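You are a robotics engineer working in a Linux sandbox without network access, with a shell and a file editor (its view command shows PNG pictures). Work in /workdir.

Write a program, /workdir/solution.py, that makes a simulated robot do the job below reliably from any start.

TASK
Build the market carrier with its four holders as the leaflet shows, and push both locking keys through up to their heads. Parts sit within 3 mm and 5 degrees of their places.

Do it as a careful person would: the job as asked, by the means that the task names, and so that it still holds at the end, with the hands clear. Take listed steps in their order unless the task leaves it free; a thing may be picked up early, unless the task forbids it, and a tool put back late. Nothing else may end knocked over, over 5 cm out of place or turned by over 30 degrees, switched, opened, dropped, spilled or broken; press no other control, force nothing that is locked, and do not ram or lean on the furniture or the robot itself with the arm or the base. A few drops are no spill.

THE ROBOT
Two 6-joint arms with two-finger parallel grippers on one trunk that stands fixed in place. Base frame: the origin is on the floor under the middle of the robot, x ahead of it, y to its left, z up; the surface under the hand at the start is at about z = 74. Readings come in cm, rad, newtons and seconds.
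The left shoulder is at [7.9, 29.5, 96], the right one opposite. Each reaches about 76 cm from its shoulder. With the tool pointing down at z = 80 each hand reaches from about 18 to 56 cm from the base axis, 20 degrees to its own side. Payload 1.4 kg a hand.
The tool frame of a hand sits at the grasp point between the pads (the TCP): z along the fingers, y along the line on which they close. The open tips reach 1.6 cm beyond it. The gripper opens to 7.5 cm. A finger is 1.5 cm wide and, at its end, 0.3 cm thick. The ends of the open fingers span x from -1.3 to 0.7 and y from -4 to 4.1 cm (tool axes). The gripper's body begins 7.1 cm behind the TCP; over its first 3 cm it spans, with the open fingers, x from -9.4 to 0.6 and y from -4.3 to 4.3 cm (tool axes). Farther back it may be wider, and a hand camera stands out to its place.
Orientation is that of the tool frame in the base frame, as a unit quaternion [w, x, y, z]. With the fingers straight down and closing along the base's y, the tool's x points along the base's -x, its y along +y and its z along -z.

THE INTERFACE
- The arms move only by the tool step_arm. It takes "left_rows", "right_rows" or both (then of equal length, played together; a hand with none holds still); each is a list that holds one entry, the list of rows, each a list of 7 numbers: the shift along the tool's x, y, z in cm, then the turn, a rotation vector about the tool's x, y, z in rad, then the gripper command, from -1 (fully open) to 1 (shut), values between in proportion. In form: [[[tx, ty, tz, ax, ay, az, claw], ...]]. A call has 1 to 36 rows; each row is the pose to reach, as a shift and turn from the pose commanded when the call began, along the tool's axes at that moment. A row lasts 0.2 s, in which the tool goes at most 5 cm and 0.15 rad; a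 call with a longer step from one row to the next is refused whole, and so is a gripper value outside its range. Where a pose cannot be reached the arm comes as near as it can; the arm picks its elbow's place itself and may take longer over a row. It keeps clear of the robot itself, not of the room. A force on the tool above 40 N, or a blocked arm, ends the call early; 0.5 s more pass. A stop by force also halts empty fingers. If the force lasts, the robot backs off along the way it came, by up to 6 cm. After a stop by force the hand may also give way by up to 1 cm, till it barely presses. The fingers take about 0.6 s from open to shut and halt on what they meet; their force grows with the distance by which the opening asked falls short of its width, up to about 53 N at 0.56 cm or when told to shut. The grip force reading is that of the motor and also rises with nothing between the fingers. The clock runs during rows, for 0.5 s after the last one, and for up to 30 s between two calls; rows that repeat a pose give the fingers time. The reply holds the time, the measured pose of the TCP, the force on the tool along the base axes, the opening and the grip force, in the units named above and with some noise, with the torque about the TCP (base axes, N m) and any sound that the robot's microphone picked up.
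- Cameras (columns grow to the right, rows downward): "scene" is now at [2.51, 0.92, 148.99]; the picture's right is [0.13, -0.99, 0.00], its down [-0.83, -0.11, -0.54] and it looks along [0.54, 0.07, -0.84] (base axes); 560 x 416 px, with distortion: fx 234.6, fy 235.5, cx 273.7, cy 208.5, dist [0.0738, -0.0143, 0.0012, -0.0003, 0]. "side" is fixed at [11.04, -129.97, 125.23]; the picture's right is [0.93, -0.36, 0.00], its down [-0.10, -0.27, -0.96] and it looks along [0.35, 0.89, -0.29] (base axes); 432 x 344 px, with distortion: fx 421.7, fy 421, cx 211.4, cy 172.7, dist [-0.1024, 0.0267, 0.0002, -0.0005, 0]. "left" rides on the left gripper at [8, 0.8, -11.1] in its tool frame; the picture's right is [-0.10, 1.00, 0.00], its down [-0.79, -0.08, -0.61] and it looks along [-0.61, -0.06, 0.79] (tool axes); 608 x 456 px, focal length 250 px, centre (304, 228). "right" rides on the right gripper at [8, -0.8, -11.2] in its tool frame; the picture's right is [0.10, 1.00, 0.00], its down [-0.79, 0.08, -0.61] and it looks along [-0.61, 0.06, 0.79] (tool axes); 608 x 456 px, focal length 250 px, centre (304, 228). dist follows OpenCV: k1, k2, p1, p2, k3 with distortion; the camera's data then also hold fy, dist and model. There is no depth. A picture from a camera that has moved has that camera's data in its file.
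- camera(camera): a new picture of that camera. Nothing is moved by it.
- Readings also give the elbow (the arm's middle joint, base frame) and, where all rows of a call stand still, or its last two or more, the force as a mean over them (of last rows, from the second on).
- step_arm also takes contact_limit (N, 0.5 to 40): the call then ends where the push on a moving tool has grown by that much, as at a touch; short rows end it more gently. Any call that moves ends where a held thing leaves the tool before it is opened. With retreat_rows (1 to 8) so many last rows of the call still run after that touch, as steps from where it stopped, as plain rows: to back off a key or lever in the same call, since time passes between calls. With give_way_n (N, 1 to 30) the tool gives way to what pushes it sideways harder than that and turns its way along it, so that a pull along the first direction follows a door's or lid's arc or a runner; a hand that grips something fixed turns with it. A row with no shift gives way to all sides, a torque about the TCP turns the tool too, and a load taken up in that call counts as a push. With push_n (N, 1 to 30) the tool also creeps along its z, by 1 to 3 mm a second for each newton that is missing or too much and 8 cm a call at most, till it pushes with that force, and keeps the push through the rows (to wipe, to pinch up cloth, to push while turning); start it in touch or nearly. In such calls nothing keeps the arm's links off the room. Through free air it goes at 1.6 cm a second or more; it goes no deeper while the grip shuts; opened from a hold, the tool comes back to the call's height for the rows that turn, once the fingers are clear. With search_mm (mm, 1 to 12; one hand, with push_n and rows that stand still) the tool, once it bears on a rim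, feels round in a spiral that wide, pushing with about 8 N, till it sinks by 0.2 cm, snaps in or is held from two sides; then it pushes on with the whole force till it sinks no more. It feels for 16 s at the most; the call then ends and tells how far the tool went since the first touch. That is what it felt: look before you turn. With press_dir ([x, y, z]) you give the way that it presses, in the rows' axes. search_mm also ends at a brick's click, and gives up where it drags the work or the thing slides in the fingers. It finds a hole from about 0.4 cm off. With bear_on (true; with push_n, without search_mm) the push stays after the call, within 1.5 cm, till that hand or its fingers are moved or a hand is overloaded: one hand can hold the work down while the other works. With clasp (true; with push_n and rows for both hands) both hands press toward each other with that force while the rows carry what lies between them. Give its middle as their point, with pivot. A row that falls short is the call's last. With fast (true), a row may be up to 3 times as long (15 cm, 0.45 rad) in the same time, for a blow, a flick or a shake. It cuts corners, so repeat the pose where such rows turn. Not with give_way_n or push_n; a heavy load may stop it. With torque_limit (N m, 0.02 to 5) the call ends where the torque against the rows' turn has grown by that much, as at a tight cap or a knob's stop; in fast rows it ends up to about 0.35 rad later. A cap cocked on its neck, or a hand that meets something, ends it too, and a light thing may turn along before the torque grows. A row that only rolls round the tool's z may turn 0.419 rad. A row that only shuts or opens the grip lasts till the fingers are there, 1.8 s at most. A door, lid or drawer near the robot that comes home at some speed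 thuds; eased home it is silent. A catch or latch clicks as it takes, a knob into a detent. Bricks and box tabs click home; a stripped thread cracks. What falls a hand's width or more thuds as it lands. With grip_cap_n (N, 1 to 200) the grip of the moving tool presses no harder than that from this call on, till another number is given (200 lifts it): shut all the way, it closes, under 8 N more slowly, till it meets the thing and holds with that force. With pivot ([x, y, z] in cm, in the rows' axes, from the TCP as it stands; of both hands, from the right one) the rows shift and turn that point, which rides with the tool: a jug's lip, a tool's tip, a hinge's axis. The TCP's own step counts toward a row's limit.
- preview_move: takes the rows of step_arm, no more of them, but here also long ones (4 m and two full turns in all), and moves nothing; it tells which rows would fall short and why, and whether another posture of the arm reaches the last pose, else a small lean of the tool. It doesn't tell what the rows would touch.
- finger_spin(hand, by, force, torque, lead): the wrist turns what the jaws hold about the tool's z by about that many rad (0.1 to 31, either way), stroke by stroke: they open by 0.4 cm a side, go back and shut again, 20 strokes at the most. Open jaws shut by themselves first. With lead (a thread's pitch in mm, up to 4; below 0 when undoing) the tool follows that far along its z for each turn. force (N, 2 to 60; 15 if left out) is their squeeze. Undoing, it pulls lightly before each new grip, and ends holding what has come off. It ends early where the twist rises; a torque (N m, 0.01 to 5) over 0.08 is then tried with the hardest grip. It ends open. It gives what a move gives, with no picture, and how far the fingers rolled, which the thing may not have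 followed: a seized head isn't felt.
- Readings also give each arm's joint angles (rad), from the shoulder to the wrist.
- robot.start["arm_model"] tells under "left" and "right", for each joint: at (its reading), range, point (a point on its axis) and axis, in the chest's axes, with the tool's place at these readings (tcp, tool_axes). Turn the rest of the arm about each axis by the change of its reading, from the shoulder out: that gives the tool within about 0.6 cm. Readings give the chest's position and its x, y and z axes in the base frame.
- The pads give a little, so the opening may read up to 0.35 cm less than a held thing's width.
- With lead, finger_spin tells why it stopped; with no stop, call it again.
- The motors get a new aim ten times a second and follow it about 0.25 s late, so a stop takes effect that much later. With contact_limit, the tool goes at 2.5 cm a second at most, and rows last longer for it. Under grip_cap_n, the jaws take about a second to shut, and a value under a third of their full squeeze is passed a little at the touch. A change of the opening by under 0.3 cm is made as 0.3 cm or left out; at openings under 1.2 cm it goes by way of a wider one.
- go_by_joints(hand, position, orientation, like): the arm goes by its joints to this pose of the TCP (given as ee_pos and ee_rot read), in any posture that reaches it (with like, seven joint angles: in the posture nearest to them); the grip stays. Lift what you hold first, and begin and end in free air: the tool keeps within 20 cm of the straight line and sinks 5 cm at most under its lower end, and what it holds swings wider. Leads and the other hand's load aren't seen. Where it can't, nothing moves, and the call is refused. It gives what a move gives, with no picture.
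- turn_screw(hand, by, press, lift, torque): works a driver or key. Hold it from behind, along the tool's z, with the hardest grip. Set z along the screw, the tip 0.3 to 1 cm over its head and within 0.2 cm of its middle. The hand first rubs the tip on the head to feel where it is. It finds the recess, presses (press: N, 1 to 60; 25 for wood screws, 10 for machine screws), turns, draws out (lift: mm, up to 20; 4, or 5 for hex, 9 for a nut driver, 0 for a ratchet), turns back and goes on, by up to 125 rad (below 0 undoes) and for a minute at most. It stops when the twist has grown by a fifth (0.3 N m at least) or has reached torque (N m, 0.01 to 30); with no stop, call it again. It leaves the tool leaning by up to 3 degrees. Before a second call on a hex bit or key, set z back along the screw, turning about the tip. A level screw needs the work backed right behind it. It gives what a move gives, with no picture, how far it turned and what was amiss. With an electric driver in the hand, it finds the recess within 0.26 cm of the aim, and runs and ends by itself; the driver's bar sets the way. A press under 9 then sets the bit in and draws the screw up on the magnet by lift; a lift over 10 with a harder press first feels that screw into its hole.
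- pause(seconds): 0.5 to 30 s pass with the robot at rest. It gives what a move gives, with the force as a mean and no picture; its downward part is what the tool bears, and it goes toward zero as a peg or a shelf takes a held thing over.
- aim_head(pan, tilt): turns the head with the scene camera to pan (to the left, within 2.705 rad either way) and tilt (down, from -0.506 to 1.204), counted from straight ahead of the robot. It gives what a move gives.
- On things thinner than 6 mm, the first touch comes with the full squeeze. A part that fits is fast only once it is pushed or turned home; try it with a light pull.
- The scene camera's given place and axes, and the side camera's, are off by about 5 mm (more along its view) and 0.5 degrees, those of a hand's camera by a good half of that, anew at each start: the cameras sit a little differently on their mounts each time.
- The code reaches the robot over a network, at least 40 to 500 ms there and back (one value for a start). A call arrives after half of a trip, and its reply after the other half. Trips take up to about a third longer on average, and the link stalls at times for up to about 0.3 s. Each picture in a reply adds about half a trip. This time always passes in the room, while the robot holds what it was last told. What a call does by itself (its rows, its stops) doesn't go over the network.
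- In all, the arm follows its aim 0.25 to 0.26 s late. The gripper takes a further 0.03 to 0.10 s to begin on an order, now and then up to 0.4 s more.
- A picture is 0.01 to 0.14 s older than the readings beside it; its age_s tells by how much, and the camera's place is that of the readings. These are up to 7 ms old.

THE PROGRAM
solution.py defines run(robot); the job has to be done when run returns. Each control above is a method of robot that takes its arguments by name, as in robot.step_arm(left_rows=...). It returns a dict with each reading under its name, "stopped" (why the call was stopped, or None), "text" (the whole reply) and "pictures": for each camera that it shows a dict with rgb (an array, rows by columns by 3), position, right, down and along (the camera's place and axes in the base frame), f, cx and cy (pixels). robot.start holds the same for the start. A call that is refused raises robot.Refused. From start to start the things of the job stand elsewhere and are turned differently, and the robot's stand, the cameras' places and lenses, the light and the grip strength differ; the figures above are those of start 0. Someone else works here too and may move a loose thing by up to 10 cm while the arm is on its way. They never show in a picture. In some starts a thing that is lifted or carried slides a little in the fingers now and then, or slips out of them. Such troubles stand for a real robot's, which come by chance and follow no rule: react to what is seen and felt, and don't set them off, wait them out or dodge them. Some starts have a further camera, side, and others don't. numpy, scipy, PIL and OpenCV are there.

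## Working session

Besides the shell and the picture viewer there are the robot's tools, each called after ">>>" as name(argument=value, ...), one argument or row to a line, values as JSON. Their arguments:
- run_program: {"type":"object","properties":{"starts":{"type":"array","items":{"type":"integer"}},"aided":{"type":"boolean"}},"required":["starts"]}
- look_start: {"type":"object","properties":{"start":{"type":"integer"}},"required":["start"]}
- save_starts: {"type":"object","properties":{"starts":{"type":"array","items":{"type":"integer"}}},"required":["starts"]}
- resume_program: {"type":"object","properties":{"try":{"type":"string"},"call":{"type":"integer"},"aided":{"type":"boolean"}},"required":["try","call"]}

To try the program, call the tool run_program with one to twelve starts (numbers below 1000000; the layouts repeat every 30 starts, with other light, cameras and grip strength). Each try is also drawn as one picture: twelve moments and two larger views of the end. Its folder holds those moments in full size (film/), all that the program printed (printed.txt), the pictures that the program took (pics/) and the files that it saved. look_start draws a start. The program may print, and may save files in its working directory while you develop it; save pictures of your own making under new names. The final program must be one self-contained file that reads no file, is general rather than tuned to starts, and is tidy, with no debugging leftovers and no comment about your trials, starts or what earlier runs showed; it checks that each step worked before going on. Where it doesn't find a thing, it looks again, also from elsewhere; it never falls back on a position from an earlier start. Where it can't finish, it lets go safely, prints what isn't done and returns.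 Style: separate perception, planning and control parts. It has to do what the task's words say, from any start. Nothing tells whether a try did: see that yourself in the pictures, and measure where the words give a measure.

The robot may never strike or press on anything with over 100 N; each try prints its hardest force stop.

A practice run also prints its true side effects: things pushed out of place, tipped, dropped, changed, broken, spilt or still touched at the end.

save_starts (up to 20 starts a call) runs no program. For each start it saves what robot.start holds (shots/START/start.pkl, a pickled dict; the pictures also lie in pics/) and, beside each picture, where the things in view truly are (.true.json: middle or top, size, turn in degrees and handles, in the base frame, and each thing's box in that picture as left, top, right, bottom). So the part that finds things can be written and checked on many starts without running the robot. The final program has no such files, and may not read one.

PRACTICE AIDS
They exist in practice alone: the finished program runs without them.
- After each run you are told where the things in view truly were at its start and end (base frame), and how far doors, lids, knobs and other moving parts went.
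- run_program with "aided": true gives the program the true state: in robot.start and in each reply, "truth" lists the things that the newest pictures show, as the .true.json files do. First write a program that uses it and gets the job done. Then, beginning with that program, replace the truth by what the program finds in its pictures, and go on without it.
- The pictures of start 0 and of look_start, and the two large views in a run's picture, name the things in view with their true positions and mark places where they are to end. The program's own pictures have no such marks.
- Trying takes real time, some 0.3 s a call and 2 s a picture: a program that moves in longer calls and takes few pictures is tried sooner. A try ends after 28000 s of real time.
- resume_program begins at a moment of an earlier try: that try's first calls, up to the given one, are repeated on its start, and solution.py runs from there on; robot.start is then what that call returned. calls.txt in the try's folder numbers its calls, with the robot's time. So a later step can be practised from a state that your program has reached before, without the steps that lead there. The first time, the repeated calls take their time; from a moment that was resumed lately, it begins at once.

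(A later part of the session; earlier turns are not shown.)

```bash
cd /workdir && cat src/f0_arm.py src/g1_handling.py
```

```text
# ======================================================================================
# Control: driving the arms
# ======================================================================================

class Trouble(Exception):
    """A move or a step did not work out; the message says which."""


def read_pose(reply, hand):
    w, x, y, z = reply[hand + "_ee_rot"]
    return pose(Rotation.from_quat([x, y, z, w]).as_matrix(), reply[hand + "_ee_pos"])


class Friction:
    """How far each joint comes to rest short of its command, learned from the moves so far."""

    def __init__(self):
        self.weights = 1e-3 * np.array([(5.5, 0, 0), (4, 2, 0), (10, 1, -0.7), (14, 0, 0), (15, 0, 0), (13, 0, 0)])
        self.covariance = np.tile(np.diag(np.array([5e-3, 1e-3, 0.7e-3]) ** 2), (6, 1, 1))

    @staticmethod
    def features(q, way):
        torques = gravity_torques(q)
        return np.stack([way, way * np.abs(torques), torques], -1)

    def lag(self, q, way):
        return (self.features(q, way) * self.weights).sum(-1)

    def learn(self, q, way, lag):
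        features = self.features(q, way) * (np.abs(way) > 0.95)[:, None]
        reach = np.einsum("jab,jb->ja", self.covariance, features)
        gain = reach / ((reach * features).sum(1) + 4.5e-3 ** 2)[:, None]
        self.weights += gain * np.clip(lag - self.lag(q, way), -0.015, 0.015)[:, None]
        self.covariance -= gain[:, :, None] * reach[:, None]


class Arm:
    """One arm. It is commanded in motor angles, which go to the robot as rows of tool poses.

    The joints are springs with friction, so each command leads the posture that it is meant to give.
    """

    STIFFNESS = np.array([80.0, 80.0, 80.0, 20.0, 20.0, 20.0])
    SUBSETS = np.array(list(itertools.product((0.0, 1.0), repeat=6)))

    def __init__(self, rig, hand, reply):
        self.rig, self.hand, self.side = rig, hand, SIDE[hand]
        self.aim = read_pose(reply, hand)
        self.q, self.drive, self.way = joint_angles(self.side, self.aim), np.zeros(6), np.zeros(6)
        self.friction = Friction()
        self.read(reply)
        self.opening, self.was_stopped = self.gap, False

    def read(self, reply):
        self.reading = read_pose(reply, self.hand)
        q = joint_angles(self.side, self.reading)
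        self.drive = np.clip(self.drive + np.where(np.abs(q - self.q) > 0.0015, (q - self.q) / 0.0025, 0), -1, 1)
        self.q, self.gap = q, reply[self.hand + "_finger_gap"]
        self.force = np.array(reply[self.hand + "_contact_force"])
        self.readings = list(reply[self.hand + "_joint angles"])

    @property
    def model(self):
        return self.rig.scene.arms[self.hand]

    @property
    def command(self):
        return joint_angles(self.side, self.aim)

    def tool(self):
        return self.model.tool(self.q, self.drive)

    def jacobian(self, q, point):
        """Shift of a point that rides on the tool, and the tool's turn (rows), for each joint (columns)."""
        return adjoint(shift(*-point)) @ self.model.twists(q)

    def flexure(self, q, point, force):
        """How far the commands have to lead for the tool to exert this force at the point."""
        return self.jacobian(q, point)[:3].T @ force / 100 / self.STIFFNESS

    def load_flexure(self, q):
        load = self.rig.scene.held(self.hand)
        if load is None:
            return np.zeros(6)
        return self.flexure(q, apply(self.model.tool(q) @ load.local, load.shape.middle), UP * load.shape.weight)

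    def lag(self, q, way):
        return self.friction.lag(q, way) + self.load_flexure(q)

    def play(self, postures, **options):
        """Command these motor angles, one to a row."""
        poses = [self.aim]
        for T in link_poses(self.side, np.clip(postures, Q_LOW + 0.01, Q_HIGH - 0.01))[3]:
            distance, angle = separation(poses[-1], T)
            count = int(max(distance / 4.8, angle / 0.145)) + 1
            poses += list(blend(poses[-1], T, np.arange(1, count + 1) / count))
        claw = np.clip(1 - 2 * self.opening / FULL_GAP, -1, 1)
        for first in range(1, len(poses), 36):
            batch = np.array(poses[first:first + 36])
            rows = np.c_[to_vector(inverse(self.aim) @ batch), np.full(len(batch), claw)]
            try:
                reply = self.rig.robot.step_arm(**{self.hand + "_rows": [rows.tolist()]}, **options)
            except self.rig.robot.Refused as refusal:
                raise Trouble(f"a move of the {self.hand} arm was refused: {refusal}") from refusal
            self.aim = batch[-1]
            self.rig.note(reply)
            if reply["stopped"] or any("out of reach" in key for key in reply):
                self.aim, self.way, self.was_stopped = self.reading, np.zeros(6), True
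                raise Trouble(f"the {self.hand} arm " + ("was stopped" if reply["stopped"] else "fell short"))

    def commands(self, postures):
        """Commands that take the joints through these motor angles, and the way that each goes last."""
        rest, way, out = self.q, self.way, []
        surplus = np.clip(self.command - rest - self.lag(rest, way), -0.008, 0.008) * np.abs(way)
        for q in postures:
            step = np.where(np.abs(q - rest) > 0.0012, q - rest, 0)
            surplus = surplus * (step * way >= 0) * np.exp(-np.abs(step) / 0.1)
            rest, way = rest + step, np.where(step, np.sign(step), way)
            out.append(rest + self.lag(rest, way) + surplus)
        return np.array(out), way

    def follow(self, postures, **options):
        """Pass through these motor angles and come to rest."""
        start = self.q
        commands, self.way = self.commands(postures)
        self.play(np.vstack([commands, commands[-1:]]), **options)
        if len(postures) > 3 and self.rig.scene.held(self.hand) is None:
            moving = np.abs(postures[-1] - postures[-3]) > 0.005
            self.friction.learn(self.q, self.way * moving * (travel(start, self.q) > 10), self.command - self.q)

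    def postures(self, tools):
        """Motor angles for a run of tool poses, with the joints' play taken up as they go."""
        q = self.model.solve(tools, self.drive)
        if limit_margin(q).min() < 0:
            raise Trouble(f"a pose is out of the {self.hand} arm's reach")
        steps = np.diff(np.vstack([self.q, q]), axis=0) / 0.0025
        drives = list(itertools.accumulate(steps, lambda drive, step: np.clip(drive + step, -1, 1), initial=self.drive))
        return self.model.solve(tools, np.array(drives[1:]))

    def glide(self, *stops, step=0.6, **options):
        """Take the tool on straight lines through these poses."""
        self.follow(self.postures(lines([self.tool(), *stops], step)), **options)

    def bear(self, tools, points, forces):
        """Take the tool through these poses while it exerts the forces at the points."""
        postures = self.postures(tools)
        commands, self.way = self.commands(postures)
        commands += [self.flexure(*row) for row in zip(postures, points, forces)]
        self.play(np.vstack([commands, commands[-1:]]))

    def settle(self, target, point, tolerance=0.1, lever=3.0, rounds=5):
        """Nudge the joints till the tool is at the target, above all at the point. Returns the miss.

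        A joint that breaks loose jumps a little, so each round moves only those that promise a gain.
        """
        weights = np.array([1, 1, 0.4, lever, lever, lever])
        for done in range(rounds + 1):
            miss = weights * to_vector(shift(*-point) @ target @ inverse(self.tool()) @ shift(*point))
            if np.linalg.norm(miss) < tolerance or done == rounds:
                break
            rows = weights[:, None] * self.jacobian(self.q, point)
            parts = rows * self.SUBSETS[:, None]
            steps = np.linalg.solve(parts.transpose(0, 2, 1) @ parts + 2 * np.eye(6), (miss @ parts)[..., None])[..., 0]
            scatter = self.SUBSETS * 0.002 * np.linalg.norm(rows, axis=0)
            best = np.argmin(((miss - steps @ rows.T) ** 2).sum(1) + (scatter ** 2).sum(1))
            if best == 0:
                break
            step = steps[best]
            back = (step * self.way <= 0) & (self.SUBSETS[best] > 0)
            self.way = np.where(back, np.sign(step), self.way)
            goal = np.where(back, self.q + self.lag(self.q, self.way), self.command)
            self.play([goal + step - self.model.errors[ArmModel.PLAY] * back * (self.way - self.drive)] * 2)
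        return np.linalg.norm(miss)

    def relax(self):
        """Stay as it is, without bearing on anything."""
        self.way = np.zeros(6)
        self.play([self.q + self.lag(self.q, self.way)] * 2)

    def renew_aim(self):
        """A stop leaves the robot's commanded pose unknown; set it outright. The hand has to be in free air."""
        x, y, z, w = Rotation.from_matrix(self.reading[:3, :3]).as_quat()
        with contextlib.suppress(self.rig.robot.Refused):
            aim, like = self.reading, self.readings
            self.rig.note(self.rig.robot.go_by_joints(hand=self.hand, position=aim[:3, 3].tolist(), orientation=[w, x, y, z], like=like))
            self.aim, self.way, self.was_stopped = aim, np.zeros(6), False

    def set_opening(self, opening, **options):
        self.opening = opening
        self.play([self.command] * 4, **options)


class Rig:
    """The robot, and what its cameras have told about the scene."""

    def __init__(self, robot):
        self.robot = robot
        start = robot.start
        self.arms = {hand: Arm(self, hand, start) for hand in SIDE}
        self.lenses = {hand: Picture(hand, start["pictures"][hand], None) for hand in SIDE}
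        seats = {hand: inverse(arm.reading) @ self.lenses[hand].given for hand, arm in self.arms.items()}
        self.scene = Scene(seats, self.postures())

    def postures(self):
        return {hand: (arm.q, arm.drive, arm.gap) for hand, arm in self.arms.items()}

    def note(self, reply=None):
        for arm in self.arms.values():
            if reply is not None:
                arm.read(reply)
        self.scene.moved(self.postures())

    def photo(self, camera):
        return Picture(camera, self.robot.camera(camera=camera)["pictures"][camera], self.postures())
# ======================================================================================
# The job: taking parts and setting them down
# ======================================================================================

IN_HAND = np.array([0.15, 0.03, 0.15, 0.02, 0.03, 0.02])
STAND_OFF = 12.0


class Handler(Explorer):
    """Handles one thing at a time; hold tells how, for as long as it is in a hand."""

    hold = None

    def tool_for(self, thing, T):
        return T @ inverse(thing.local)

    def fingers_hold(self, hold):
        return abs(self.arms[hold.hand].gap - hold.width + 0.13) < 0.45

    def watch(self, hold, *others):
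        """Look at a held thing, which may have slid in the fingers; with these other cameras too."""
        thing = hold.thing
        for spreads in (SLIP, 25 * SLIP):
            if not self.fingers_hold(hold):
                raise Trouble(f"the {thing.name} has left the fingers")
            self.scene.loosen(thing, spreads, self.scene.pads(hold.hand))
            pictures = [self.look(camera) for camera in (hold.hand, *others)]
            if any(thing in p.fits for p in pictures) or not any(thing in p.misses for p in pictures):
                return pictures
        raise Trouble(f"the {thing.name} can't be seen in the fingers")

    def reach(self, hold):
        """Bring the open hand round the thing by sight."""
        thing, hand, arm = hold.thing, hold.hand, self.arms[hold.hand]

        def target(away=EYE):
            return away @ hold.tool(self.scene.pose(thing))

        self.park_both()
        if self.heed(self.look("scene")):
            raise Trouble("a thing was not where it had been")
        arm.opening = hold.gap
        for short in (STAND_OFF, 0.0):
            self.go(hand, arm.model.solve(target(hold.coming)), short)
            if thing.parent is None:
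                self.scene.loosen(thing, lying(0.2, 0.2 / thing.shape.radius))
            pictures = self.look(hand), self.look("scene")
            if self.heed(*pictures):
                raise Trouble("a thing was not where it had been")
            if thing in pictures[0].misses and (thing.missed or not short):
                self.find_again(thing)
                raise Trouble(f"the {thing.name} was not where it had been")
        for away, rounds in ((hold.coming, 3), (EYE, 2)):
            arm.glide(target(away))
            arm.settle(target(away), apply(target(away), PAD_MIDDLE), 0.15, rounds=rounds)

    def draw_off(self, hold, gap, way=None):
        """Open the fingers and take them clear of the thing."""
        arm = self.arms[hold.hand]
        arm.set_opening(gap)
        arm.glide((hold.coming if way is None else way) @ arm.tool())

    def grip(self, hold):
        self.reach(hold)
        self.arms[hold.hand].set_opening(0)
        if not self.fingers_hold(hold):
            self.draw_off(hold, hold.gap)
            self.scene.loosen(hold.thing, lying(0.5, 0.5 / hold.thing.shape.radius))
            raise Trouble(f"the fingers missed the {hold.thing.name}")

    def pick(self, hold):
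        thing, arm = hold.thing, self.arms[hold.hand]
        by_its_hole = thing.shape is KEY and thing.parent is self.floor
        self.grip(hold)
        self.scene.put(thing, hold.hand, arm.tool() @ inverse(hold.grasp), IN_HAND, self.scene.pads(hold.hand))
        self.hold = hold
        if by_its_hole:
            arm.glide(self.tool_for(thing, self.scene.pose(thing) @ shift(-3)), step=0.3)
        arm.glide(shift(z=LIFT) @ arm.tool())
        self.watch(hold)

    def carry(self, hold, target):
        """Bring the held thing to the pose that target() gives. Returns False where it had to look for something instead."""
        for short in (STAND_OFF, 0.0):
            self.go(hold.hand, self.arms[hold.hand].model.solve(self.tool_for(hold.thing, target())), short)
            if self.heed(*self.watch(hold, "scene")):
                self.park(OTHER[hold.hand])
                return False
        return True

    def let_go(self, hold, parent, T, spreads):
        """Leave the held thing, which stays at about T."""
        thing, gap = hold.thing, opening(hold.width, LEAVING_PLAY)
        way = self.planner.retreat(hold.hand, thing, self.scene.pose(thing), inverse(thing.local), gap)
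        self.arms[hold.hand].relax()
        self.scene.put(thing, parent, T, spreads, T)
        self.hold = None
        self.draw_off(hold, gap, way)

    def set_down(self, hold, spot):
        thing, arm = hold.thing, self.arms[hold.hand]
        if not self.carry(hold, lambda: shift(z=LIFT) @ spot):
            raise Trouble("a thing was not where it had been")
        above = self.tool_for(thing, shift(z=0.5) @ spot)
        arm.glide(above)
        arm.settle(above, spot[:3, 3], 0.1, thing.shape.radius, 3)
        arm.glide(shift(z=-0.7) @ above, step=0.3)
        self.let_go(hold, None, spot, np.full(6, 0.02) + lying(0.2, 0.03))
        if thing in self.look(hold.hand).misses:
            self.find_again(thing)

    def slide_floor(self, goal):
        """Pinch the floor between a socket and its edge, and draw it over the table."""
        floor, here = self.floor, self.scene.pose(self.floor)
        costs = {hand: self.planner.rate(hand, floor, blend(here, goal, np.linspace(0, 1, 4)), TAKING_PLAY)[None] for hand in SIDE}
        hold = self.planner.hold(floor, costs, [goal])
        if hold is None:
            raise Trouble("no way to draw the carrier floor nearer")
        self.grip(hold)
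        arm, way = self.arms[hold.hand], goal @ inverse(here)
        start = arm.tool()
        tools = lines([start, way @ start], 0.5)
        try:
            arm.bear(tools, tools[:, :3, 3], np.outer(np.minimum(np.arange(len(tools)), 3), unit(way[:3, 3])))
        finally:
            arm.relax()
            self.scene.put(floor, None, FLOOR.at_rest(arm.tool() @ inverse(start) @ self.scene.pose(floor), TABLE_TOP), lying(0.3, 0.03))
            self.draw_off(hold, hold.gap)
        if floor not in self.look(hold.hand).fits:
            self.find_again(floor)
```

```bash
cd /workdir && cat src/g2_fitting.py src/g3_job.py
```

```text
# ======================================================================================
# The job: fitting a part into its seat
# ======================================================================================

SEATED = np.array([0.04, 0.04, 0.03, 0.008, 0.008, 0.008])


class Fitter(Handler):
    seats = ()

    def planned_pose(self, seat):
        return self.scene.pose(self.floor) @ seat.place

    def seat_pose(self, seat):
        """The seat as it has swayed with its bearers."""
        T, sways = self.planned_pose(seat), []
        for bearer in seat.bearers:
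            planned = self.planned_pose(bearer)
            point = np.clip(apply(inverse(planned), T[:3, 3]), bearer.shape.low, bearer.shape.high)
            sways.append(apply(self.scene.pose(bearer.thing), point) - apply(planned, point))
        return shift(*np.mean(sways, 0)) @ T if sways else T

    def expect_sway(self):
        """The handle yields to the lightest touch, and stands up again by itself."""
        for seat in self.seats:
            if seat.thing and seat.shape in SWAY:
                T = self.planned_pose(seat) @ shift(*-seat.inward * seat.short)
                self.scene.put(seat.thing, self.floor, T, SWAY[seat.shape], T)

    def offset(self, thing, seat):
        return inverse(self.seat_pose(seat)) @ self.scene.pose(thing)

    def short_of(self, thing, seat, goal=EYE):
        """How far the thing's outermost corner is short of a pose in its seat; infinite where it is beside that."""
        offset, corners = self.offset(thing, seat), cuboid(*np.c_[thing.shape.low, thing.shape.high][:2], [0])
        if np.linalg.norm(np.cross(offset[:3, 3] - goal[:3, 3], seat.inward)) > 0.5:
            return np.inf
        return ((apply(goal, corners) - apply(offset, corners)) @ seat.inward).max()

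    def astray(self, seat):
        """Whether the seat's part is shifted or turned by more than its play there allows."""
        offset = inverse(self.planned_pose(seat)) @ self.scene.pose(seat.thing)
        off = np.linalg.norm(apply(offset, seat.shape.middle) - seat.shape.middle)
        return off > (0.27 if seat.shape in SWAY else 0.36) or separation(EYE, offset)[1] > 0.075

    def post_lookout(self, hold, T):
        """Bring the free hand's camera to where it sees the held thing at T. Returns the camera that now does."""
        hand = OTHER[hold.hand]
        self.arms[hand].opening = 0
        for q in self.planner.lookouts(hold, T)[:3]:
            with contextlib.suppress(Trouble):
                self.go(hand, q)
                return hand
        return "scene"

    def line_up(self, hold, seat, stop, lookout):
        """Bring the held thing to the start of its way in, by sight."""
        thing, arm = hold.thing, self.arms[hold.hand]
        arm.glide(self.tool_for(thing, self.seat_pose(seat) @ stop.pose))
        for _ in range(3):
            self.watch(hold, lookout)
            goal, before = self.seat_pose(seat) @ stop.pose, arm.q
            arm.settle(self.tool_for(thing, goal), apply(goal, stop.point), lever=seat.lever)
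            if travel(before, arm.q) < 1.0:
                break

    def work_in(self, hold, seat, stops, lookout):
        """Take the held thing along the stops. Returns whether it got to the last."""
        poses, forces, points = sampled(stops)
        T = self.seat_pose(seat)
        self.arms[hold.hand].bear(self.tool_for(hold.thing, T @ poses), [apply(T @ P, p) for P, p in zip(poses, points)],
                                  forces @ T[:3, :3].T)
        self.scene.loosen(self.floor, lying(0.05, 0.004))
        self.scene.loosen(hold.thing, SLIP, self.scene.pads(hold.hand))
        self.expect_sway()
        self.watch(hold, lookout)
        return self.short_of(hold.thing, seat, stops[-1].pose) < stops[-1].slack

    def wiggle(self, hold, seat, lookout):
        """Press the thing in while a sideways push goes round and round, ever stronger."""
        here = self.offset(hold.thing, seat)
        stops = [Stop(here)]
        for angle in np.arange(16) * np.pi / 3:
            aside = np.array([np.cos(angle), np.sin(angle), 0]) * min(1.0, 0.4 + angle / 12)
            stops.append(Stop(shift(*0.25 * aside - 0.1 * UP) @ blend(here, shift(z=here[2, 3]), 0.7), 2.5 * aside - 3 * UP))
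        return self.work_in(hold, seat, stops + [Stop(EYE, -5 * UP, slack=HOME_SLACK)], lookout)

    def go_in(self, hold, seat, way, lookout):
        self.line_up(hold, seat, way[0], lookout)
        checks = [0] + [i for i, stop in enumerate(way) if stop.slack]
        if all(self.work_in(hold, seat, way[first:last + 1], lookout) for first, last in zip(checks, checks[1:])):
            return True
        return not seat.bearers and any(self.wiggle(hold, seat, lookout) for _ in range(2))

    def draw_out(self, hold, seat):
        """Take the held thing straight back till it is clear of the seat, however that has swayed."""
        thing, arm, T = hold.thing, self.arms[hold.hand], self.planned_pose(seat)
        arm.relax()
        inward, here = T[:3, :3] @ seat.inward, self.scene.pose(thing)
        way = (here[:3, 3] - T[:3, 3]) @ inward + seat.depth + (1.7 if seat.shape is KEY else 1.2)
        arm.glide(self.tool_for(thing, shift(*-inward * way) @ here), step=0.3)
        self.expect_sway()

    def leave_in(self, hold, seat, lookout):
        """Set the handle upright if it has swayed, let go, and see that the thing has stayed."""
        thing, arm = hold.thing, self.arms[hold.hand]
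        short = max(self.short_of(thing, seat), 0) if seat.shape is KEY else 0.0
        T = self.planned_pose(seat) @ shift(*-seat.inward * short)
        if seat.bearers:
            arm.relax()
            arm.glide(shift(*(T - self.scene.pose(thing))[:2, 3]) @ arm.tool(), step=0.2)
        self.let_go(hold, self.floor, T, SEATED)
        seat.thing, seat.short = thing, short
        self.expect_sway()
        self.check(seat, [self.look(camera) for camera in (hold.hand, lookout)])

    def check(self, seat, pictures):
        """Empty the seat again unless the pictures show its part in it."""
        thing = seat.thing
        seen = any(thing in p.fits for p in pictures)
        short = self.short_of(thing, seat) if seen or not any(thing in p.misses for p in pictures) else np.inf
        if short > (seat.depth - 0.13 if seat.shape is KEY else 0.3):
            seat.thing, seat.short = None, 0.0
            if not seen:
                self.find_again(thing)
            raise Trouble(f"the {thing.name} has not stayed in its seat")
        if seat.shape is KEY:
            seat.short = max(short, 0)

    def insert(self, hold, seat):
        thing, arm = hold.thing, self.arms[hold.hand]
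        if not any(self.carry(hold, lambda: self.seat_pose(seat) @ seat.approach) for _ in range(4)):
            raise Trouble("things keep going astray")
        lookout = self.post_lookout(hold, self.seat_pose(seat) @ seat.mouth)
        self.watch(hold, lookout)
        ways = self.planner.ranked_ways(hold, seat, self.seat_pose(seat))
        for way in itertools.islice(itertools.cycle(ways), 12 if seat.bearers else 6):
            try:
                done = self.go_in(hold, seat, way, lookout)
            except Trouble:
                self.draw_out(hold, seat)
                raise
            if done:
                return self.leave_in(hold, seat, lookout)
            self.draw_out(hold, seat)
        arm.glide(self.tool_for(thing, self.seat_pose(seat) @ seat.approach))
        raise Trouble(f"the {thing.name} won't go into its seat")

    def squeeze_home(self, seat):
        """Press a started key home between two fingers, one on its head and one behind the tenon."""
        gap, T = opening(SQUEEZE_WIDTH + seat.short, TAKING_PLAY), self.seat_pose(seat)
        hold = self.planner.squeeze(seat.thing, T @ shift(-seat.short / 2), gap)
        self.reach(hold)
        arm = self.arms[hold.hand]
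        start = arm.tool()
        try:
            for share in (0.4, 0.7, 1.0):
                arm.opening = gap + share * (SQUEEZE_WIDTH - 0.5 - gap)
                arm.glide(shift(*T[:3, 0] * share * seat.short / 2) @ start, step=0.15)
            arm.set_opening(0)
            seat.short = np.clip(arm.gap + 0.15 - SQUEEZE_WIDTH, 0, seat.short)
        finally:
            self.draw_off(hold, opening(max(arm.gap, SQUEEZE_WIDTH), TAKING_PLAY))
            self.expect_sway()
        self.check(seat, [self.look(hold.hand)])
# ======================================================================================
# The job: the whole carrier
# ======================================================================================

class Builder(Fitter):
    """Works through the leaflet. Destination is where the floor is yet to be slid to."""

    destination = None

    def loose(self, shape=None):
        """The parts that are still to be fitted."""
        fitted = [seat.thing for seat in self.seats]
        return [t for t in self.scene.known(shape) if t not in fitted and t.shape not in (FLOOR, RACK)]

    def on_table(self):
        return [t for t in self.loose() if t.parent is None]

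    def giving(self, thing, seat, T):
        return {hand: self.planner.giving(hand, thing, seat, T) for hand in SIDE}

    def move_aside(self, thing, harmless=lambda: True):
        """Put a thing out of the carrier's way, ready for its seat. Returns whether that could be done."""
        floor = self.scene.pose(self.floor) if self.destination is None else self.destination
        seat = next(seat for seat in self.seats if seat.shape is thing.shape and seat.thing is None)
        with self.planner.supposing(without=self.loose()):
            give = {hand: np.minimum(costs, 6) for hand, costs in self.giving(thing, seat, floor @ seat.place).items()}
        reserved = self.planner.track(self.floor, floor) + moved_boxes(floor, CARRIER_BULK)
        plan = self.planner.by_way_of_table(thing, give, reserved, harmless)
        if plan:
            self.pick(plan[0])
            self.set_down(*plan)
        return plan is not None

    def blockers(self, place, works, wanted):
        """A few things near the place whose absence lets works() come true, none of them needless."""
        def works_without(things):
            with self.planner.supposing(without=things):
                return works()

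        things = sorted((t for t in self.on_table() if t not in wanted),
                        key=lambda t: np.linalg.norm((self.scene.pose(t)[:3, 3] - place)[:2]) - t.shape.high[2])[:7]
        if not works_without(things):
            return []
        for thing in things[::-1]:
            rest = [t for t in things if t is not thing]
            things = rest if works_without(rest) else things
        return things

    def make_room(self, place, works, wanted=()):
        """Move one of the things that keep works() from being true. Returns whether that could be done."""
        things = self.blockers(place, works, wanted)

        def harmless():
            with self.planner.supposing(without=things):
                return works()

        return (any(self.move_aside(thing, harmless) for thing in things)
                or (len(wanted) < 2 and any(self.free(thing, wanted) for thing in things)))

    def free(self, thing, others=()):
        """Move one of the things that keep the hands from this one."""
        return self.make_room(self.scene.pose(thing)[:3, 3], lambda: self.planner.can_take(thing), [thing, *others])

    def draw_in(self):
        """One step toward having the floor within reach. Returns whether nothing more can be done for that."""
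        for goal in self.planner.workplaces(self.floor):
            self.destination = goal
            in_way = self.planner.touched_by(self.planner.track(self.floor, goal), self.on_table(), 1.5)
            if not in_way:
                self.slide_floor(goal)
                break
            thing = max(in_way, key=lambda t: t.shape.radius)
            if self.move_aside(thing) or self.free(thing):
                return False
        self.destination = None
        return True

    def set_out(self):
        """One step toward having the last parts where the carrier won't hem them in. Returns whether they are."""
        with self.planner.supposing(moved_boxes(self.scene.pose(self.floor), CARRIER_BULK), self.loose()):
            hemmed = [t for t in self.on_table() if t.shape in (UPRIGHT, BAR, KEY) and not self.planner.can_take(t)]
        return not any(self.move_aside(thing) for thing in hemmed)

    def fill(self, seat):
        """One step toward having the seat filled. Returns whether it is."""
        uppermost = all(s.thing is None or s.shape is seat.shape for s in self.seats[self.seats.index(seat):])
        if seat.thing is not None and uppermost and seat.shape not in SWAY and self.astray(seat):
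            seat.thing = None
            raise Trouble(f"a {NAMES[seat.shape]} stands askew")
        if seat.thing is not None:
            if seat.short > HOME_SLACK / 2:
                self.squeeze_home(seat)
            return seat.short < HOME_SLACK
        planner, T, things = self.planner, self.seat_pose(seat), self.loose(seat.shape)
        things = [t for t in things if t.parent is self.floor] or things
        give = self.giving(things[0], seat, T)
        hold = min(filter(None, (planner.direct(thing, T @ seat.last, give) for thing in things)), key=lambda h: h.cost, default=None)
        if hold is not None:
            try:
                self.pick(hold)
                self.insert(hold, seat)
            except Trouble:
                planner.shunned[hold.hand].append(self.arms[hold.hand].tool())
                raise
            return False
        if min(costs.min() for costs in give.values()) == np.inf:
            if self.make_room(T[:3, 3], lambda: min(costs.min() for costs in self.giving(things[0], seat, T).values()) < np.inf):
                return False
            raise Trouble(f"the {things[0].name}'s seat is out of reach")
        for thing in things:
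            plan = planner.by_way_of_table(thing, give)
            if plan:
                self.pick(plan[0])
                self.set_down(*plan)
                return False
        if any(self.free(thing) for thing in things):
            return False
        raise Trouble(f"no way to take a {things[0].name}")

    def fill_all(self, seats):
        """One step on the first of these seats that isn't filled. Returns whether all are."""
        return all(self.fill(seat) for seat in seats)

    def recover(self):
        """After a mishap: free the hands, and find what is not where it was."""
        hold = self.hold
        if hold is not None and self.fingers_hold(hold) and hold.thing not in self.look(hold.hand).misses:
            self.park(OTHER[hold.hand])
            self.set_down(hold, self.planner.resting_place(hold))
        elif hold is not None:
            self.scene.put(hold.thing, None, hold.thing.shape.at_rest(self.scene.pose(hold.thing), TABLE_TOP), lying(3, 1))
            self.hold = None
            self.find_again(hold.thing)
        self.park_both()
        self.look("scene")
        self.find_again(*(thing for thing in (self.floor, self.stock.rack, *self.loose()) if thing.missed))
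        self.search_table()

    def persist(self, step, *arguments):
        """Repeat a step till it tells that it is done, recovering from each mishap."""
        mishaps, trouble, self.excused = 0, None, []
        for _ in range(25):
            try:
                if trouble:
                    self.recover()
                trouble = None
                if step(*arguments):
                    return
            except Trouble as error:
                print("Mishap:", error)
                mishaps, trouble = mishaps + 1, error
                if mishaps > 8:
                    raise
        raise Trouble("the work makes no headway")

    def misplaced(self):
        """Look the carrier over. Returns the seats whose parts are not in place."""
        self.expect_sway()
        top = apply(self.scene.pose(self.floor), (0, 0, 15))
        for hand, side in SIDE.items():
            self.park_both()
            for way in ((-0.8, 0.3 * side, 0.7), (-0.1, 0.5 * side, 1)):
                self.look_from(hand, top, way, 28)
        return [seat for seat in self.seats if self.astray(seat) or seat.thing.missed]

    def straighten(self, seat):
        """Take hold of the bar and set the handle upright."""
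        bar, here = seat.thing, self.scene.pose(seat.thing)
        costs = {hand: (self.planner.rate(hand, bar, [here], TAKING_PLAY) + grasps(BAR).costs)[None] for hand in SIDE}
        hold = self.planner.hold(bar, costs, [])
        if hold is None:
            raise Trouble("no way to take hold of the handle")
        self.grip(hold)
        arm = self.arms[hold.hand]
        goal = hold.tool(self.planned_pose(seat))
        arm.glide(goal, step=0.2)
        arm.settle(goal, goal[:3, 3])
        self.draw_off(hold, hold.gap)

    def finish(self):
        """One step toward having every part in place. Returns whether all are."""
        wrong = self.misplaced()
        for seat in wrong:
            if seat.shape is BAR:
                self.straighten(seat)
            elif seat.shape is KEY:
                self.check(seat, [])
                self.fill(seat)
            else:
                continue
            return False
        for seat in wrong:
            print(f"Not in place: a {NAMES[seat.shape]}")
        return True

    def build(self):
        self.survey()
        self.search_table()
        self.seats = leaflet_seats(np.sign(self.scene.pose(self.floor)[0, 1]))
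        self.persist(self.draw_in)
        self.persist(self.set_out)
        for count in range(len(self.seats)):
            self.persist(self.fill_all, self.seats[:count + 1])
        self.persist(self.finish)

    def stand_clear(self):
        """Put down what is held, and take both hands away."""
        with contextlib.suppress(Trouble):
            if self.hold is not None and self.fingers_hold(self.hold):
                self.set_down(self.hold, self.planner.resting_place(self.hold))
        with contextlib.suppress(Trouble):
            self.park_both()


def run(robot):
    builder = Builder(robot)
    try:
        builder.build()
    except Trouble as trouble:
        left = [NAMES[seat.shape] for seat in builder.seats if seat.thing is None or seat.short > HOME_SLACK]
        print(f"Not finished: {trouble}. Still to be fitted: {', '.join(left) if builder.seats else 'all parts'}.")
    builder.stand_clear()
```

```bash
cd /workdir && cat src/e0_collision.py src/e1_grasps.py src/e1b_seats.py
```

```text
# ======================================================================================
# Planning: clearances and paths
# ======================================================================================

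class Obstacles:
    """Oriented boxes, and the gaps that moving spheres keep from them."""

    def __init__(self, boxes):
        self.to_box = inverse(np.array([T for T, _ in boxes])).astype(np.float32)
        self.half = np.array([half for _, half in boxes], np.float32)

    def gaps(self, T, spheres, reach=4.0):
        """Least gap, at most reach, of spheres that ride on each of the poses T (n, 4, 4)."""
        T, spheres = T.astype(np.float32), spheres.astype(np.float32)
        middle = (spheres[:, :3].min(0) + spheres[:, :3].max(0)) / 2
        extent = (np.linalg.norm(spheres[:, :3] - middle, axis=1) + spheres[:, 3]).max()
        local = np.abs(apply(self.to_box, apply(T, middle)))
        box, at = np.nonzero(np.linalg.norm(np.maximum(local - self.half[:, None], 0), axis=2) < extent + reach)
        out = np.full(len(T), reach)
        for i in range(0, len(box), 2000):
            b, a = box[i:i + 2000], at[i:i + 2000]
            rel = self.to_box[b] @ T[a]
            over = np.abs(rel[:, :3, :3] @ spheres[:, :3].T + rel[:, :3, 3:]) - self.half[b][:, :, None]
            gap = np.sqrt((np.maximum(over, 0) ** 2).sum(1)) + np.minimum(over.max(1), 0) - spheres[:, 3]
            np.minimum.at(out, a, gap.min(1))
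        return out


def grown(spheres, by):
    return spheres + (0, 0, 0, by)


class Space:
    """The room that one arm has to move in, with its fingers' gap and what it carries."""

    PALM_MARGIN, LIMB_MARGIN, ROBOT_MARGIN = 0.4, 0.8, 0.5

    def __init__(self, model, boxes, robot_boxes, gap, load=None):
        self.model = model
        self.things = Obstacles(boxes)
        self.robot = Obstacles(robot_boxes)
        hand = hand_spheres(gap)
        self.fingers = hand[:2 * len(FINGER)]
        self.fingers[self.fingers[:, 2] < -4, 3] += self.PALM_MARGIN / 2
        self.load = load

    def hand_gaps(self, tools, reach=4.0):
        """Gaps of the hand alone at tool poses (n, 4, 4)."""
        return np.minimum(self.things.gaps(tools, self.fingers, reach),
                          self.things.gaps(tools, grown(PALM, self.PALM_MARGIN), reach))

    def body_gaps(self, links, reach=4.0):
        """Gaps of the arm's limbs to the things, and of the whole arm to the robot."""
        gaps = [self.things.gaps(T, grown(s, self.LIMB_MARGIN), reach) for T, s in zip(links, LIMB_SPHERES)]
        outer = LIMB_SPHERES[1:] + [np.vstack([PALM, self.fingers[::4]])]
        gaps += [self.robot.gaps(T, grown(s, self.ROBOT_MARGIN), reach) for T, s in zip(links[1:], outer)]
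        own_arm = Obstacles(LIMB_BOXES[0])
        gaps.append(own_arm.gaps(inverse(links[0]) @ links[3], grown(outer[-1], 0.5), reach))
        return np.min(gaps, 0)

    def gaps(self, q, reach=4.0, with_load=True):
        """Least gap of arm, hand and load at motor angles (n, 6); negative where out of reach."""
        q = np.atleast_2d(q)
        out = np.full(len(q), -1.0)
        valid = limit_margin(q) > 0
        if valid.any():
            links = self.model.links(q[valid])
            gaps = [self.hand_gaps(links[3], reach), self.body_gaps(links, reach)]
            if with_load and self.load is not None:
                gaps += [self.things.gaps(links[3], self.load, reach), self.robot.gaps(links[3], self.load, reach)]
                gaps += [Obstacles(b).gaps(inverse(T) @ links[3], self.load, reach)
                         for T, b in zip(links[:2], LIMB_BOXES)]
            out[valid] = np.min(gaps, 0)
        return out


def between(a, b, step):
    return np.linspace(a, b, int(travel(a, b) / step) + 2)


def find_path(space, start, goal, rng, margin, tries=300):
    """Postures from start to goal joined by clear straight joint moves, or None.

    The gap asked for grows from what either end has up to the margin.
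    """
    end_gaps = np.minimum(space.gaps(np.array([start, goal])), margin) - 0.15

    def clear_part(a, b):
        q = between(a, b, 1.6)
        wanted = np.minimum(margin, np.minimum(end_gaps[0] + 0.12 * travel(start, q),
                                               end_gaps[1] + 0.12 * travel(goal, q)))
        bad = np.flatnonzero((space.gaps(q, margin + 0.1) < wanted) | (limit_margin(q) <= 0))
        bad = bad[bad > 0]
        return (q[bad[0] - 1], False) if len(bad) else (b, True)

    def grow(tree, target, limit):
        near = int(np.argmin(travel(np.array([q for q, _ in tree]), target)))
        origin = tree[near][0]
        aim = origin + (target - origin) * min(1.0, limit / max(travel(origin, target), 1e-6))
        reached, whole = clear_part(origin, aim)
        if whole or travel(origin, reached) > 1.0:
            tree.append((reached, near))
            return reached, whole
        return None, False

    def branch(tree):
        out, i = [], len(tree) - 1
        while i is not None:
            out.append(tree[i][0])
            i = tree[i][1]
        return out

    if clear_part(start, goal)[1]:
        return [start, goal]
    trees = [(start, None)], [(goal, None)]
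    for tree, end in zip(trees, (start, goal)):
        above = space.model.solve(np.array([shift(z=height) for height in range(4, 24, 4)]) @ space.model.tool(end))
        for q in above:
            if limit_margin(q) < 0.05 or not grow(tree, q, np.inf)[1]:
                break
    raised = np.array([0, -0.3, -0.1, -0.1, 0, 0])
    for n in range(tries):
        a, b = trees[n % 2], trees[1 - n % 2]
        middle = start + (goal - start) * rng.uniform(-0.1, 1.1) + raised
        target = np.clip(middle + rng.normal(size=6) * (0.25 + n / 300), Q_LOW + 0.05, Q_HIGH - 0.05)
        new, _ = grow(a, target, 22.0)
        if new is not None and grow(b, new, np.inf)[1]:
            path = branch(trees[0])[::-1] + branch(trees[1])[1:]
            break
    else:
        return None
    for _ in range(30):
        i, j = np.sort(rng.integers(0, len(path) - 1, 2))
        a = path[i] + (path[i + 1] - path[i]) * rng.uniform()
        b = path[j] + (path[j + 1] - path[j]) * rng.uniform()
        if j > i and clear_part(a, b)[1]:
            path = path[:i + 1] + [a, b] + path[j + 1:]
    short = [path[0]]
    while len(path) > 1:
        k = next((k for k in range(len(path) - 1, 1, -1) if clear_part(path[0], path[k])[1]), 1)
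        path = path[k:]
        short.append(path[0])
    return short


# ======================================================================================
# Planning: ways to hold the parts
# ======================================================================================

X_AXIS, Y_AXIS = np.eye(3)[:2]


def rolled(point, direction):
    """Tool poses all round a pinch with this point between the pads and this closing direction."""
    y = unit(direction)
    x = unit(np.cross(y, X_AXIS if abs(y[2]) > 0.9 else UP))
    return pose(np.c_[x, y, np.cross(x, y)], point) @ turn(1, np.arange(24) * np.pi / 12) @ shift(*-PAD_MIDDLE)


def finger_gaps(shape, tools, gap):
    """For each tool pose, how far the fingers and how far the palm stay from the shape."""
    spheres = hand_spheres(gap)[::2]
    gaps = shape.distance(apply(tools, spheres[:, :3]).reshape(-1, 3)).reshape(len(tools), -1) - spheres[:, 3]
    return gaps[:, :-len(PALM) // 2].min(1), gaps[:, -len(PALM) // 2:].min(1)


def pinched(shape, pinches):
    """Yields (tool, width, cost) for pinches given as (point between the pads, closing direction, width, cost)."""
    for (point, direction, width, cost), way in itertools.product(pinches, (-1, 1)):
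        tools = rolled(point, way * direction)
        fingers, palm = finger_gaps(shape, tools, width + 0.3)
        yield from ((tool, width, cost) for tool in tools[(fingers > 0.05) & (palm > 0.8)])


@functools.cache
def over_shaft(middle, width):
    """Tool poses in a key's frame that close along it, as low as its shaft can still pass under a finger."""
    shaft, out = Solid([cuboid((0, 6), both(0.4), (0, 0.8)), cuboid(both(9), both(1.7), (-1.6, 0.1))]), []
    for tool in np.vstack([rolled((middle, 0, 1.4), way * X_AXIS) for way in (-1, 1)]):
        raised = turn(2, np.zeros(30), np.outer(np.arange(30) * 0.04, UP)) @ tool
        fingers, palm = finger_gaps(shaft, raised, width)
        clear = (fingers > 0.3) & (palm > 0.8)
        if clear.any() and tool[2, 2] < -0.1:
            out.append(raised[clear.argmax()])
    return np.array(out)


class Grasps:
    """Tool poses in a part's frame, with the width that the fingers meet and a cost for each."""

    def __init__(self, entries):
        self.poses, self.widths, self.costs = map(np.array, zip(*entries))


def holder_pinches():
    """On one wall from above, or round the foot near one end."""
    out = []
    spots = [(along, 13.2) for along in (-1.8, -0.7, 0, 0.7, 1.8)] + [(-1.8, 13.8), (1.8, 13.8)]
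    for axis, side, (along, z) in itertools.product((0, 1), (-1, 1), spots):
        point, normal = np.array([along, along, z]), np.array([0, 0, -(0.081, 0.061)[axis]])
        point[axis], normal[axis] = side * (holder_half(z)[axis] - 0.355), side
        out.append((point, normal, 0.71, 0.15 * along ** 2 + z - 13.2))
    return out + [((x, 0, z), Y_AXIS, 2 * holder_half(z)[1], 2) for x in (-2.8, 2.8) for z in (3, 5)]


@functools.cache
def grasps(shape):
    lengthwise = [(tool, 1.95, 0.3) for tool in over_shaft(-0.975, 1.95)] if shape is KEY else []
    return Grasps([*lengthwise, *pinched(shape, {
        FLOOR: [((i * SEAT_U, j * 8.67, 2.0), Y_AXIS, 4.26, 0) for i, j in CORNERS],
        BLOCK: [((0, 0, z), axis, width, cost + 2 * (z - 2.1)) for z in (2.1, 2.45)
                for axis, width, cost in ((Y_AXIS, 4.4, 0), (X_AXIS, 5.3, 0.1))] + [((0, 0, 1.6), UP, 3.2, 1)],
        LONG: [((k * x, 0, z), Y_AXIS, 0.75, 0.1 * x + cost) for k in (-1, 1) for x in (1.6, 3, 5, 7, 9)
               for z, cost in ((3.7, 0), (1.2, 0.5))] + [((x, 0, 2.4), UP, 4.8, 1) for x in (-6, -2, 2, 6)],
        CROSS: [((x, 0, z), Y_AXIS, 0.74, 0.1 * abs(x) + cost) for x in (-6.5, -4.5, -2.6, 2.6, 4.5, 6.5)
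                for z, cost in ((3.0, 0), (1.0, 0.5))] + [((x, 0, 2.0), UP, 4.0, 1) for x in (-6, -2, 2, 6)],
        HOLDER: holder_pinches(),
        UPRIGHT: [((0, y, z), axis, width, 0.05 * abs(z - 13) + cost) for z in (6, 9, 12, 15, 17.8)
                  for y, axis, width, cost in ((0, Y_AXIS, 4.6, 0), (0, X_AXIS, 1.4, 0), (-1.2, X_AXIS, 1.4, 0.1),
                                               (1.2, X_AXIS, 1.4, 0.1))]
                 + [((0, 0, 20.6), Y_AXIS, 2.0, 0.6), ((0, 0, 20.0), X_AXIS, 1.4, 0.6)],
        BAR: [((x, 0, z), Y_AXIS, 3.4, 0.12 * abs(x) + z - 1.1) for x in np.arange(-8, 9, 2) for z in (1.1, 1.35)]
             + [((x, 0, 0.8), UP, 1.6, 1) for x in (-8, -5, 5, 8)],
        KEY: [((x, 0, z), Y_AXIS, 1.6, z - 1.1) for x in (-1.0, -1.4) for z in (1.1, 1.4)]
             + [((-1.0, 0, 0.9), UP, 1.8, 1), ((1.6, 0, 0.4), Y_AXIS, 0.8, 1.5), ((1.6, 0, 0.4), UP, 0.8, 1.5)],
        CARD: [((x, 0, z), Y_AXIS, 0.2, 0.2 * abs(x) + 0.2 * (z - 2.8)) for x in (-1.8, 0, 1.8) for z in (2.8, 3.9)]
              + [((0, 0, 2.5), UP, 5.0, 2), ((0, 0, 2.5), X_AXIS, 6.0, 2)],
    }[shape])])
# ======================================================================================
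# Planning: the leaflet's steps, and each part's way into its seat
# ======================================================================================

HOME_SLACK = 0.22
SQUEEZE_WIDTH = 3.35


@dataclasses.dataclass
class Stop:
    """A pose on a part's way into its seat, the force with which it bears there, and its point that does.

    Where a slack is given, the part is looked at and may be no farther short of the pose than that.
    """

    pose: np.ndarray
    force: tuple = (0, 0, 0)
    point: tuple = (0, 0, 0)
    slack: float = 0.0


def sampled(stops, step=0.2):
    """Poses, forces and points a row apart along the stops."""
    poses, forces, points = [], [], []
    for a, b in zip(stops, stops[1:]):
        distance, angle = separation(a.pose, b.pose)
        count = int(max(distance / step, 15 * angle / step, np.linalg.norm(np.subtract(b.force, a.force)) / 1.2)) + 1
        poses += list(blend(a.pose, b.pose, np.arange(1, count + 1) / count))
        forces += list(np.linspace(a.force, b.force, count + 1)[1:])
        points += list(np.linspace(a.point, b.point, count + 1)[1:])
    return np.array(poses), np.array(forces), np.array(points)


class Seat:
    """A part's place in the floor's frame. Its ways in are given in the frame of that place.

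    The part engages over the depth. From the approach it goes to the first stop of a way, where it is
    lined up by sight, and then along the way to its last pose. A turn counts there like a shift at the lever's end.
    A seat on other parts, its bearers, sways with them. Thing is the part in it, and short how far from home.
    """

    HOVER, inward, last = 0.4, -UP, EYE

    def __init__(self, shape, place, depth, approach, lever=3.0, bearers=()):
        self.shape, self.place, self.depth, self.lever, self.bearers = shape, place, depth, lever, bearers
        self.approach = shift(*approach)
        self.mouth = shift(*-self.inward * (depth + self.HOVER))
        self.thing, self.short = None, 0.0

    def ways(self):
        return [[Stop(self.mouth), Stop(EYE), Stop(EYE, 4 * self.inward, slack=HOME_SLACK)]]


class Tenons(Seat):
    """The bar's seat. It goes down only once both tenons have entered."""

    def ways(self):
        return [[Stop(self.mouth), Stop(shift(z=self.depth - 1.1), self.inward, slack=0.6), Stop(EYE),
                 Stop(EYE, 4 * self.inward, slack=0.45)]]


class Keyhole(Seat):
    """A key's seat. The uprights yield to a push, so this way only starts the key in its hole."""

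    inward, last = X_AXIS, shift(-1.2, 0, 0.03)

    def ways(self):
        tip = (self.depth, 0, 0.4)
        return [[Stop(shift(z=0.12) @ self.mouth, point=tip), Stop(shift(-2.3, 0, 0.08), point=tip),
                 Stop(self.last, (2, 0, -0.5), tip, slack=1.48)]]


class Socket(Seat):
    """A close fit with sharp edges, for a peg of these half sizes.

    The peg dips one corner into the hole, slides till that corner meets the walls, and is set upright.
    Where the walls yield, it slides on by their give.
    """

    def __init__(self, shape, place, depth, approach, half, tilts, insets, pushes, corners=CORNERS, give=(0.1, 0.1), **others):
        super().__init__(shape, place, depth, approach, **others)
        self.half, self.tilts, self.insets = np.array(half), np.radians(tilts), np.array(insets)
        self.pushes, self.corners, self.give = np.array(pushes), np.array(corners), np.array(give)

    def way(self, signs):
        corner = np.r_[self.half * signs, 0]
        low = self.depth - ((2 * self.half - self.insets) * np.sin(self.tilts)).min() - 0.15

        def stop(share, aside, height, push, down, slack=0.0):
            about_y, about_x = share * self.tilts * signs
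            lean = shift(*corner + (*aside * signs, height)) @ turn(1, about_y) @ turn(0, -about_x) @ shift(*-corner)
            return Stop(lean, (*push * self.pushes * signs, -down), share * corner, slack)

        return [stop(1, -self.insets, self.depth + self.HOVER, 0, 0), stop(1, -self.insets, low, 0, 0),
                stop(1, -self.insets, low, 0, 2), stop(1, self.give, low - 0.1, 1, 2),
                stop(0.5, self.give, low / 2 - 0.1, 1, 2), stop(0, self.give, 0, 0.7, 3), stop(0, 0, 0, 0, 5, HOME_SLACK)]

    def ways(self):
        return [self.way(signs) for signs in self.corners]


BAR_LEVEL = 19.58
BAR_TOP = BAR_LEVEL + 1.6
CARRIER_BULK = [span(-10.5, 10.5, -9.1, 9.1, 0, 17.6), span(-14.3, 14.3, -2.3, 2.3, 0, 23.3), *FLOOR.boxes]

# Spreads by which the parts of the handle may have swayed after a touch.
SWAY = {UPRIGHT: np.array([0.01, 0.01, 0.01, 0.006, 0.027, 0.004]), BAR: np.array([0.55, 0.12, 0.03, 0.006, 0.003, 0.006]),
        KEY: np.array([0.55, 0.12, 0.03, 0.006, 0.006, 0.01]), CARD: np.array([0.55, 0.12, 0.03, 0.01, 0.003, 0.006])}


def leaflet_seats(far):
    """The seats in the leaflet's order; far is the side of the floor's y that lies away from the robot."""
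    quarters = [(i, j * far) for j in (1, -1) for i in (-1, 1)]
    ends = [EYE, HALF_TURN]
    blocks = [Socket(BLOCK, shift(i * SEAT_U, j * SEAT_V, 0.8), 1.0, (0, 0, 3), (1.5, 1.5), (6, 6), (0.4, 0.4), (2, 2))
              for i, j in quarters]
    dividers = [Socket(LONG, shift(0, k * far * GROOVE_V, 1.0), 0.8, (0, 0, 4.5), (10.6, 0.375), (3.5, 12), (0.4, 0.33),
                       (3, 1.5), lever=8) for k in (1, 0, -1)]
    cross = Seat(CROSS, turn(2, np.pi / 2, (0, 0, FLOOR_TOP)), 4.0, (0, 0, 6), lever=8)
    holders = [Seat(HOLDER, shift(i * SEAT_U, j * SEAT_V, FLOOR_TOP), 2.2, (i * 0.7, j * 0.7, 6)) for i, j in quarters]
    uprights = [Socket(UPRIGHT, end @ shift(MORTISE_U, 0, 0.58), 1.22, (1.8, 0, 3), (0.7, 1.5), (8, 5), (0.4, 0.4), (2, 2),
                       [(1, -1), (1, 1)]) for end in ends]
    bar = Tenons(BAR, shift(z=BAR_LEVEL), 3.7, (0, 0, 6), lever=10, bearers=uprights)
    keys = [Keyhole(KEY, end @ shift(MORTISE_U - 0.7, 0, BAR_TOP + 0.03), 2.85, (-4.5, 0, 2), bearers=[upright])
            for end, upright in zip(ends, uprights)]
    card = Socket(CARD, ends[int(far < 0)] @ shift(z=BAR_TOP - 1), 1.0, (0, 0, 3), (3.0, 0.1), (10, 20),
                  (0.35, 0.17), (1.2, 1.2), give=(1.0, 0.8), bearers=[bar])
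    return [*blocks, *dividers, cross, *holders, *uprights, bar, *keys, card]
```

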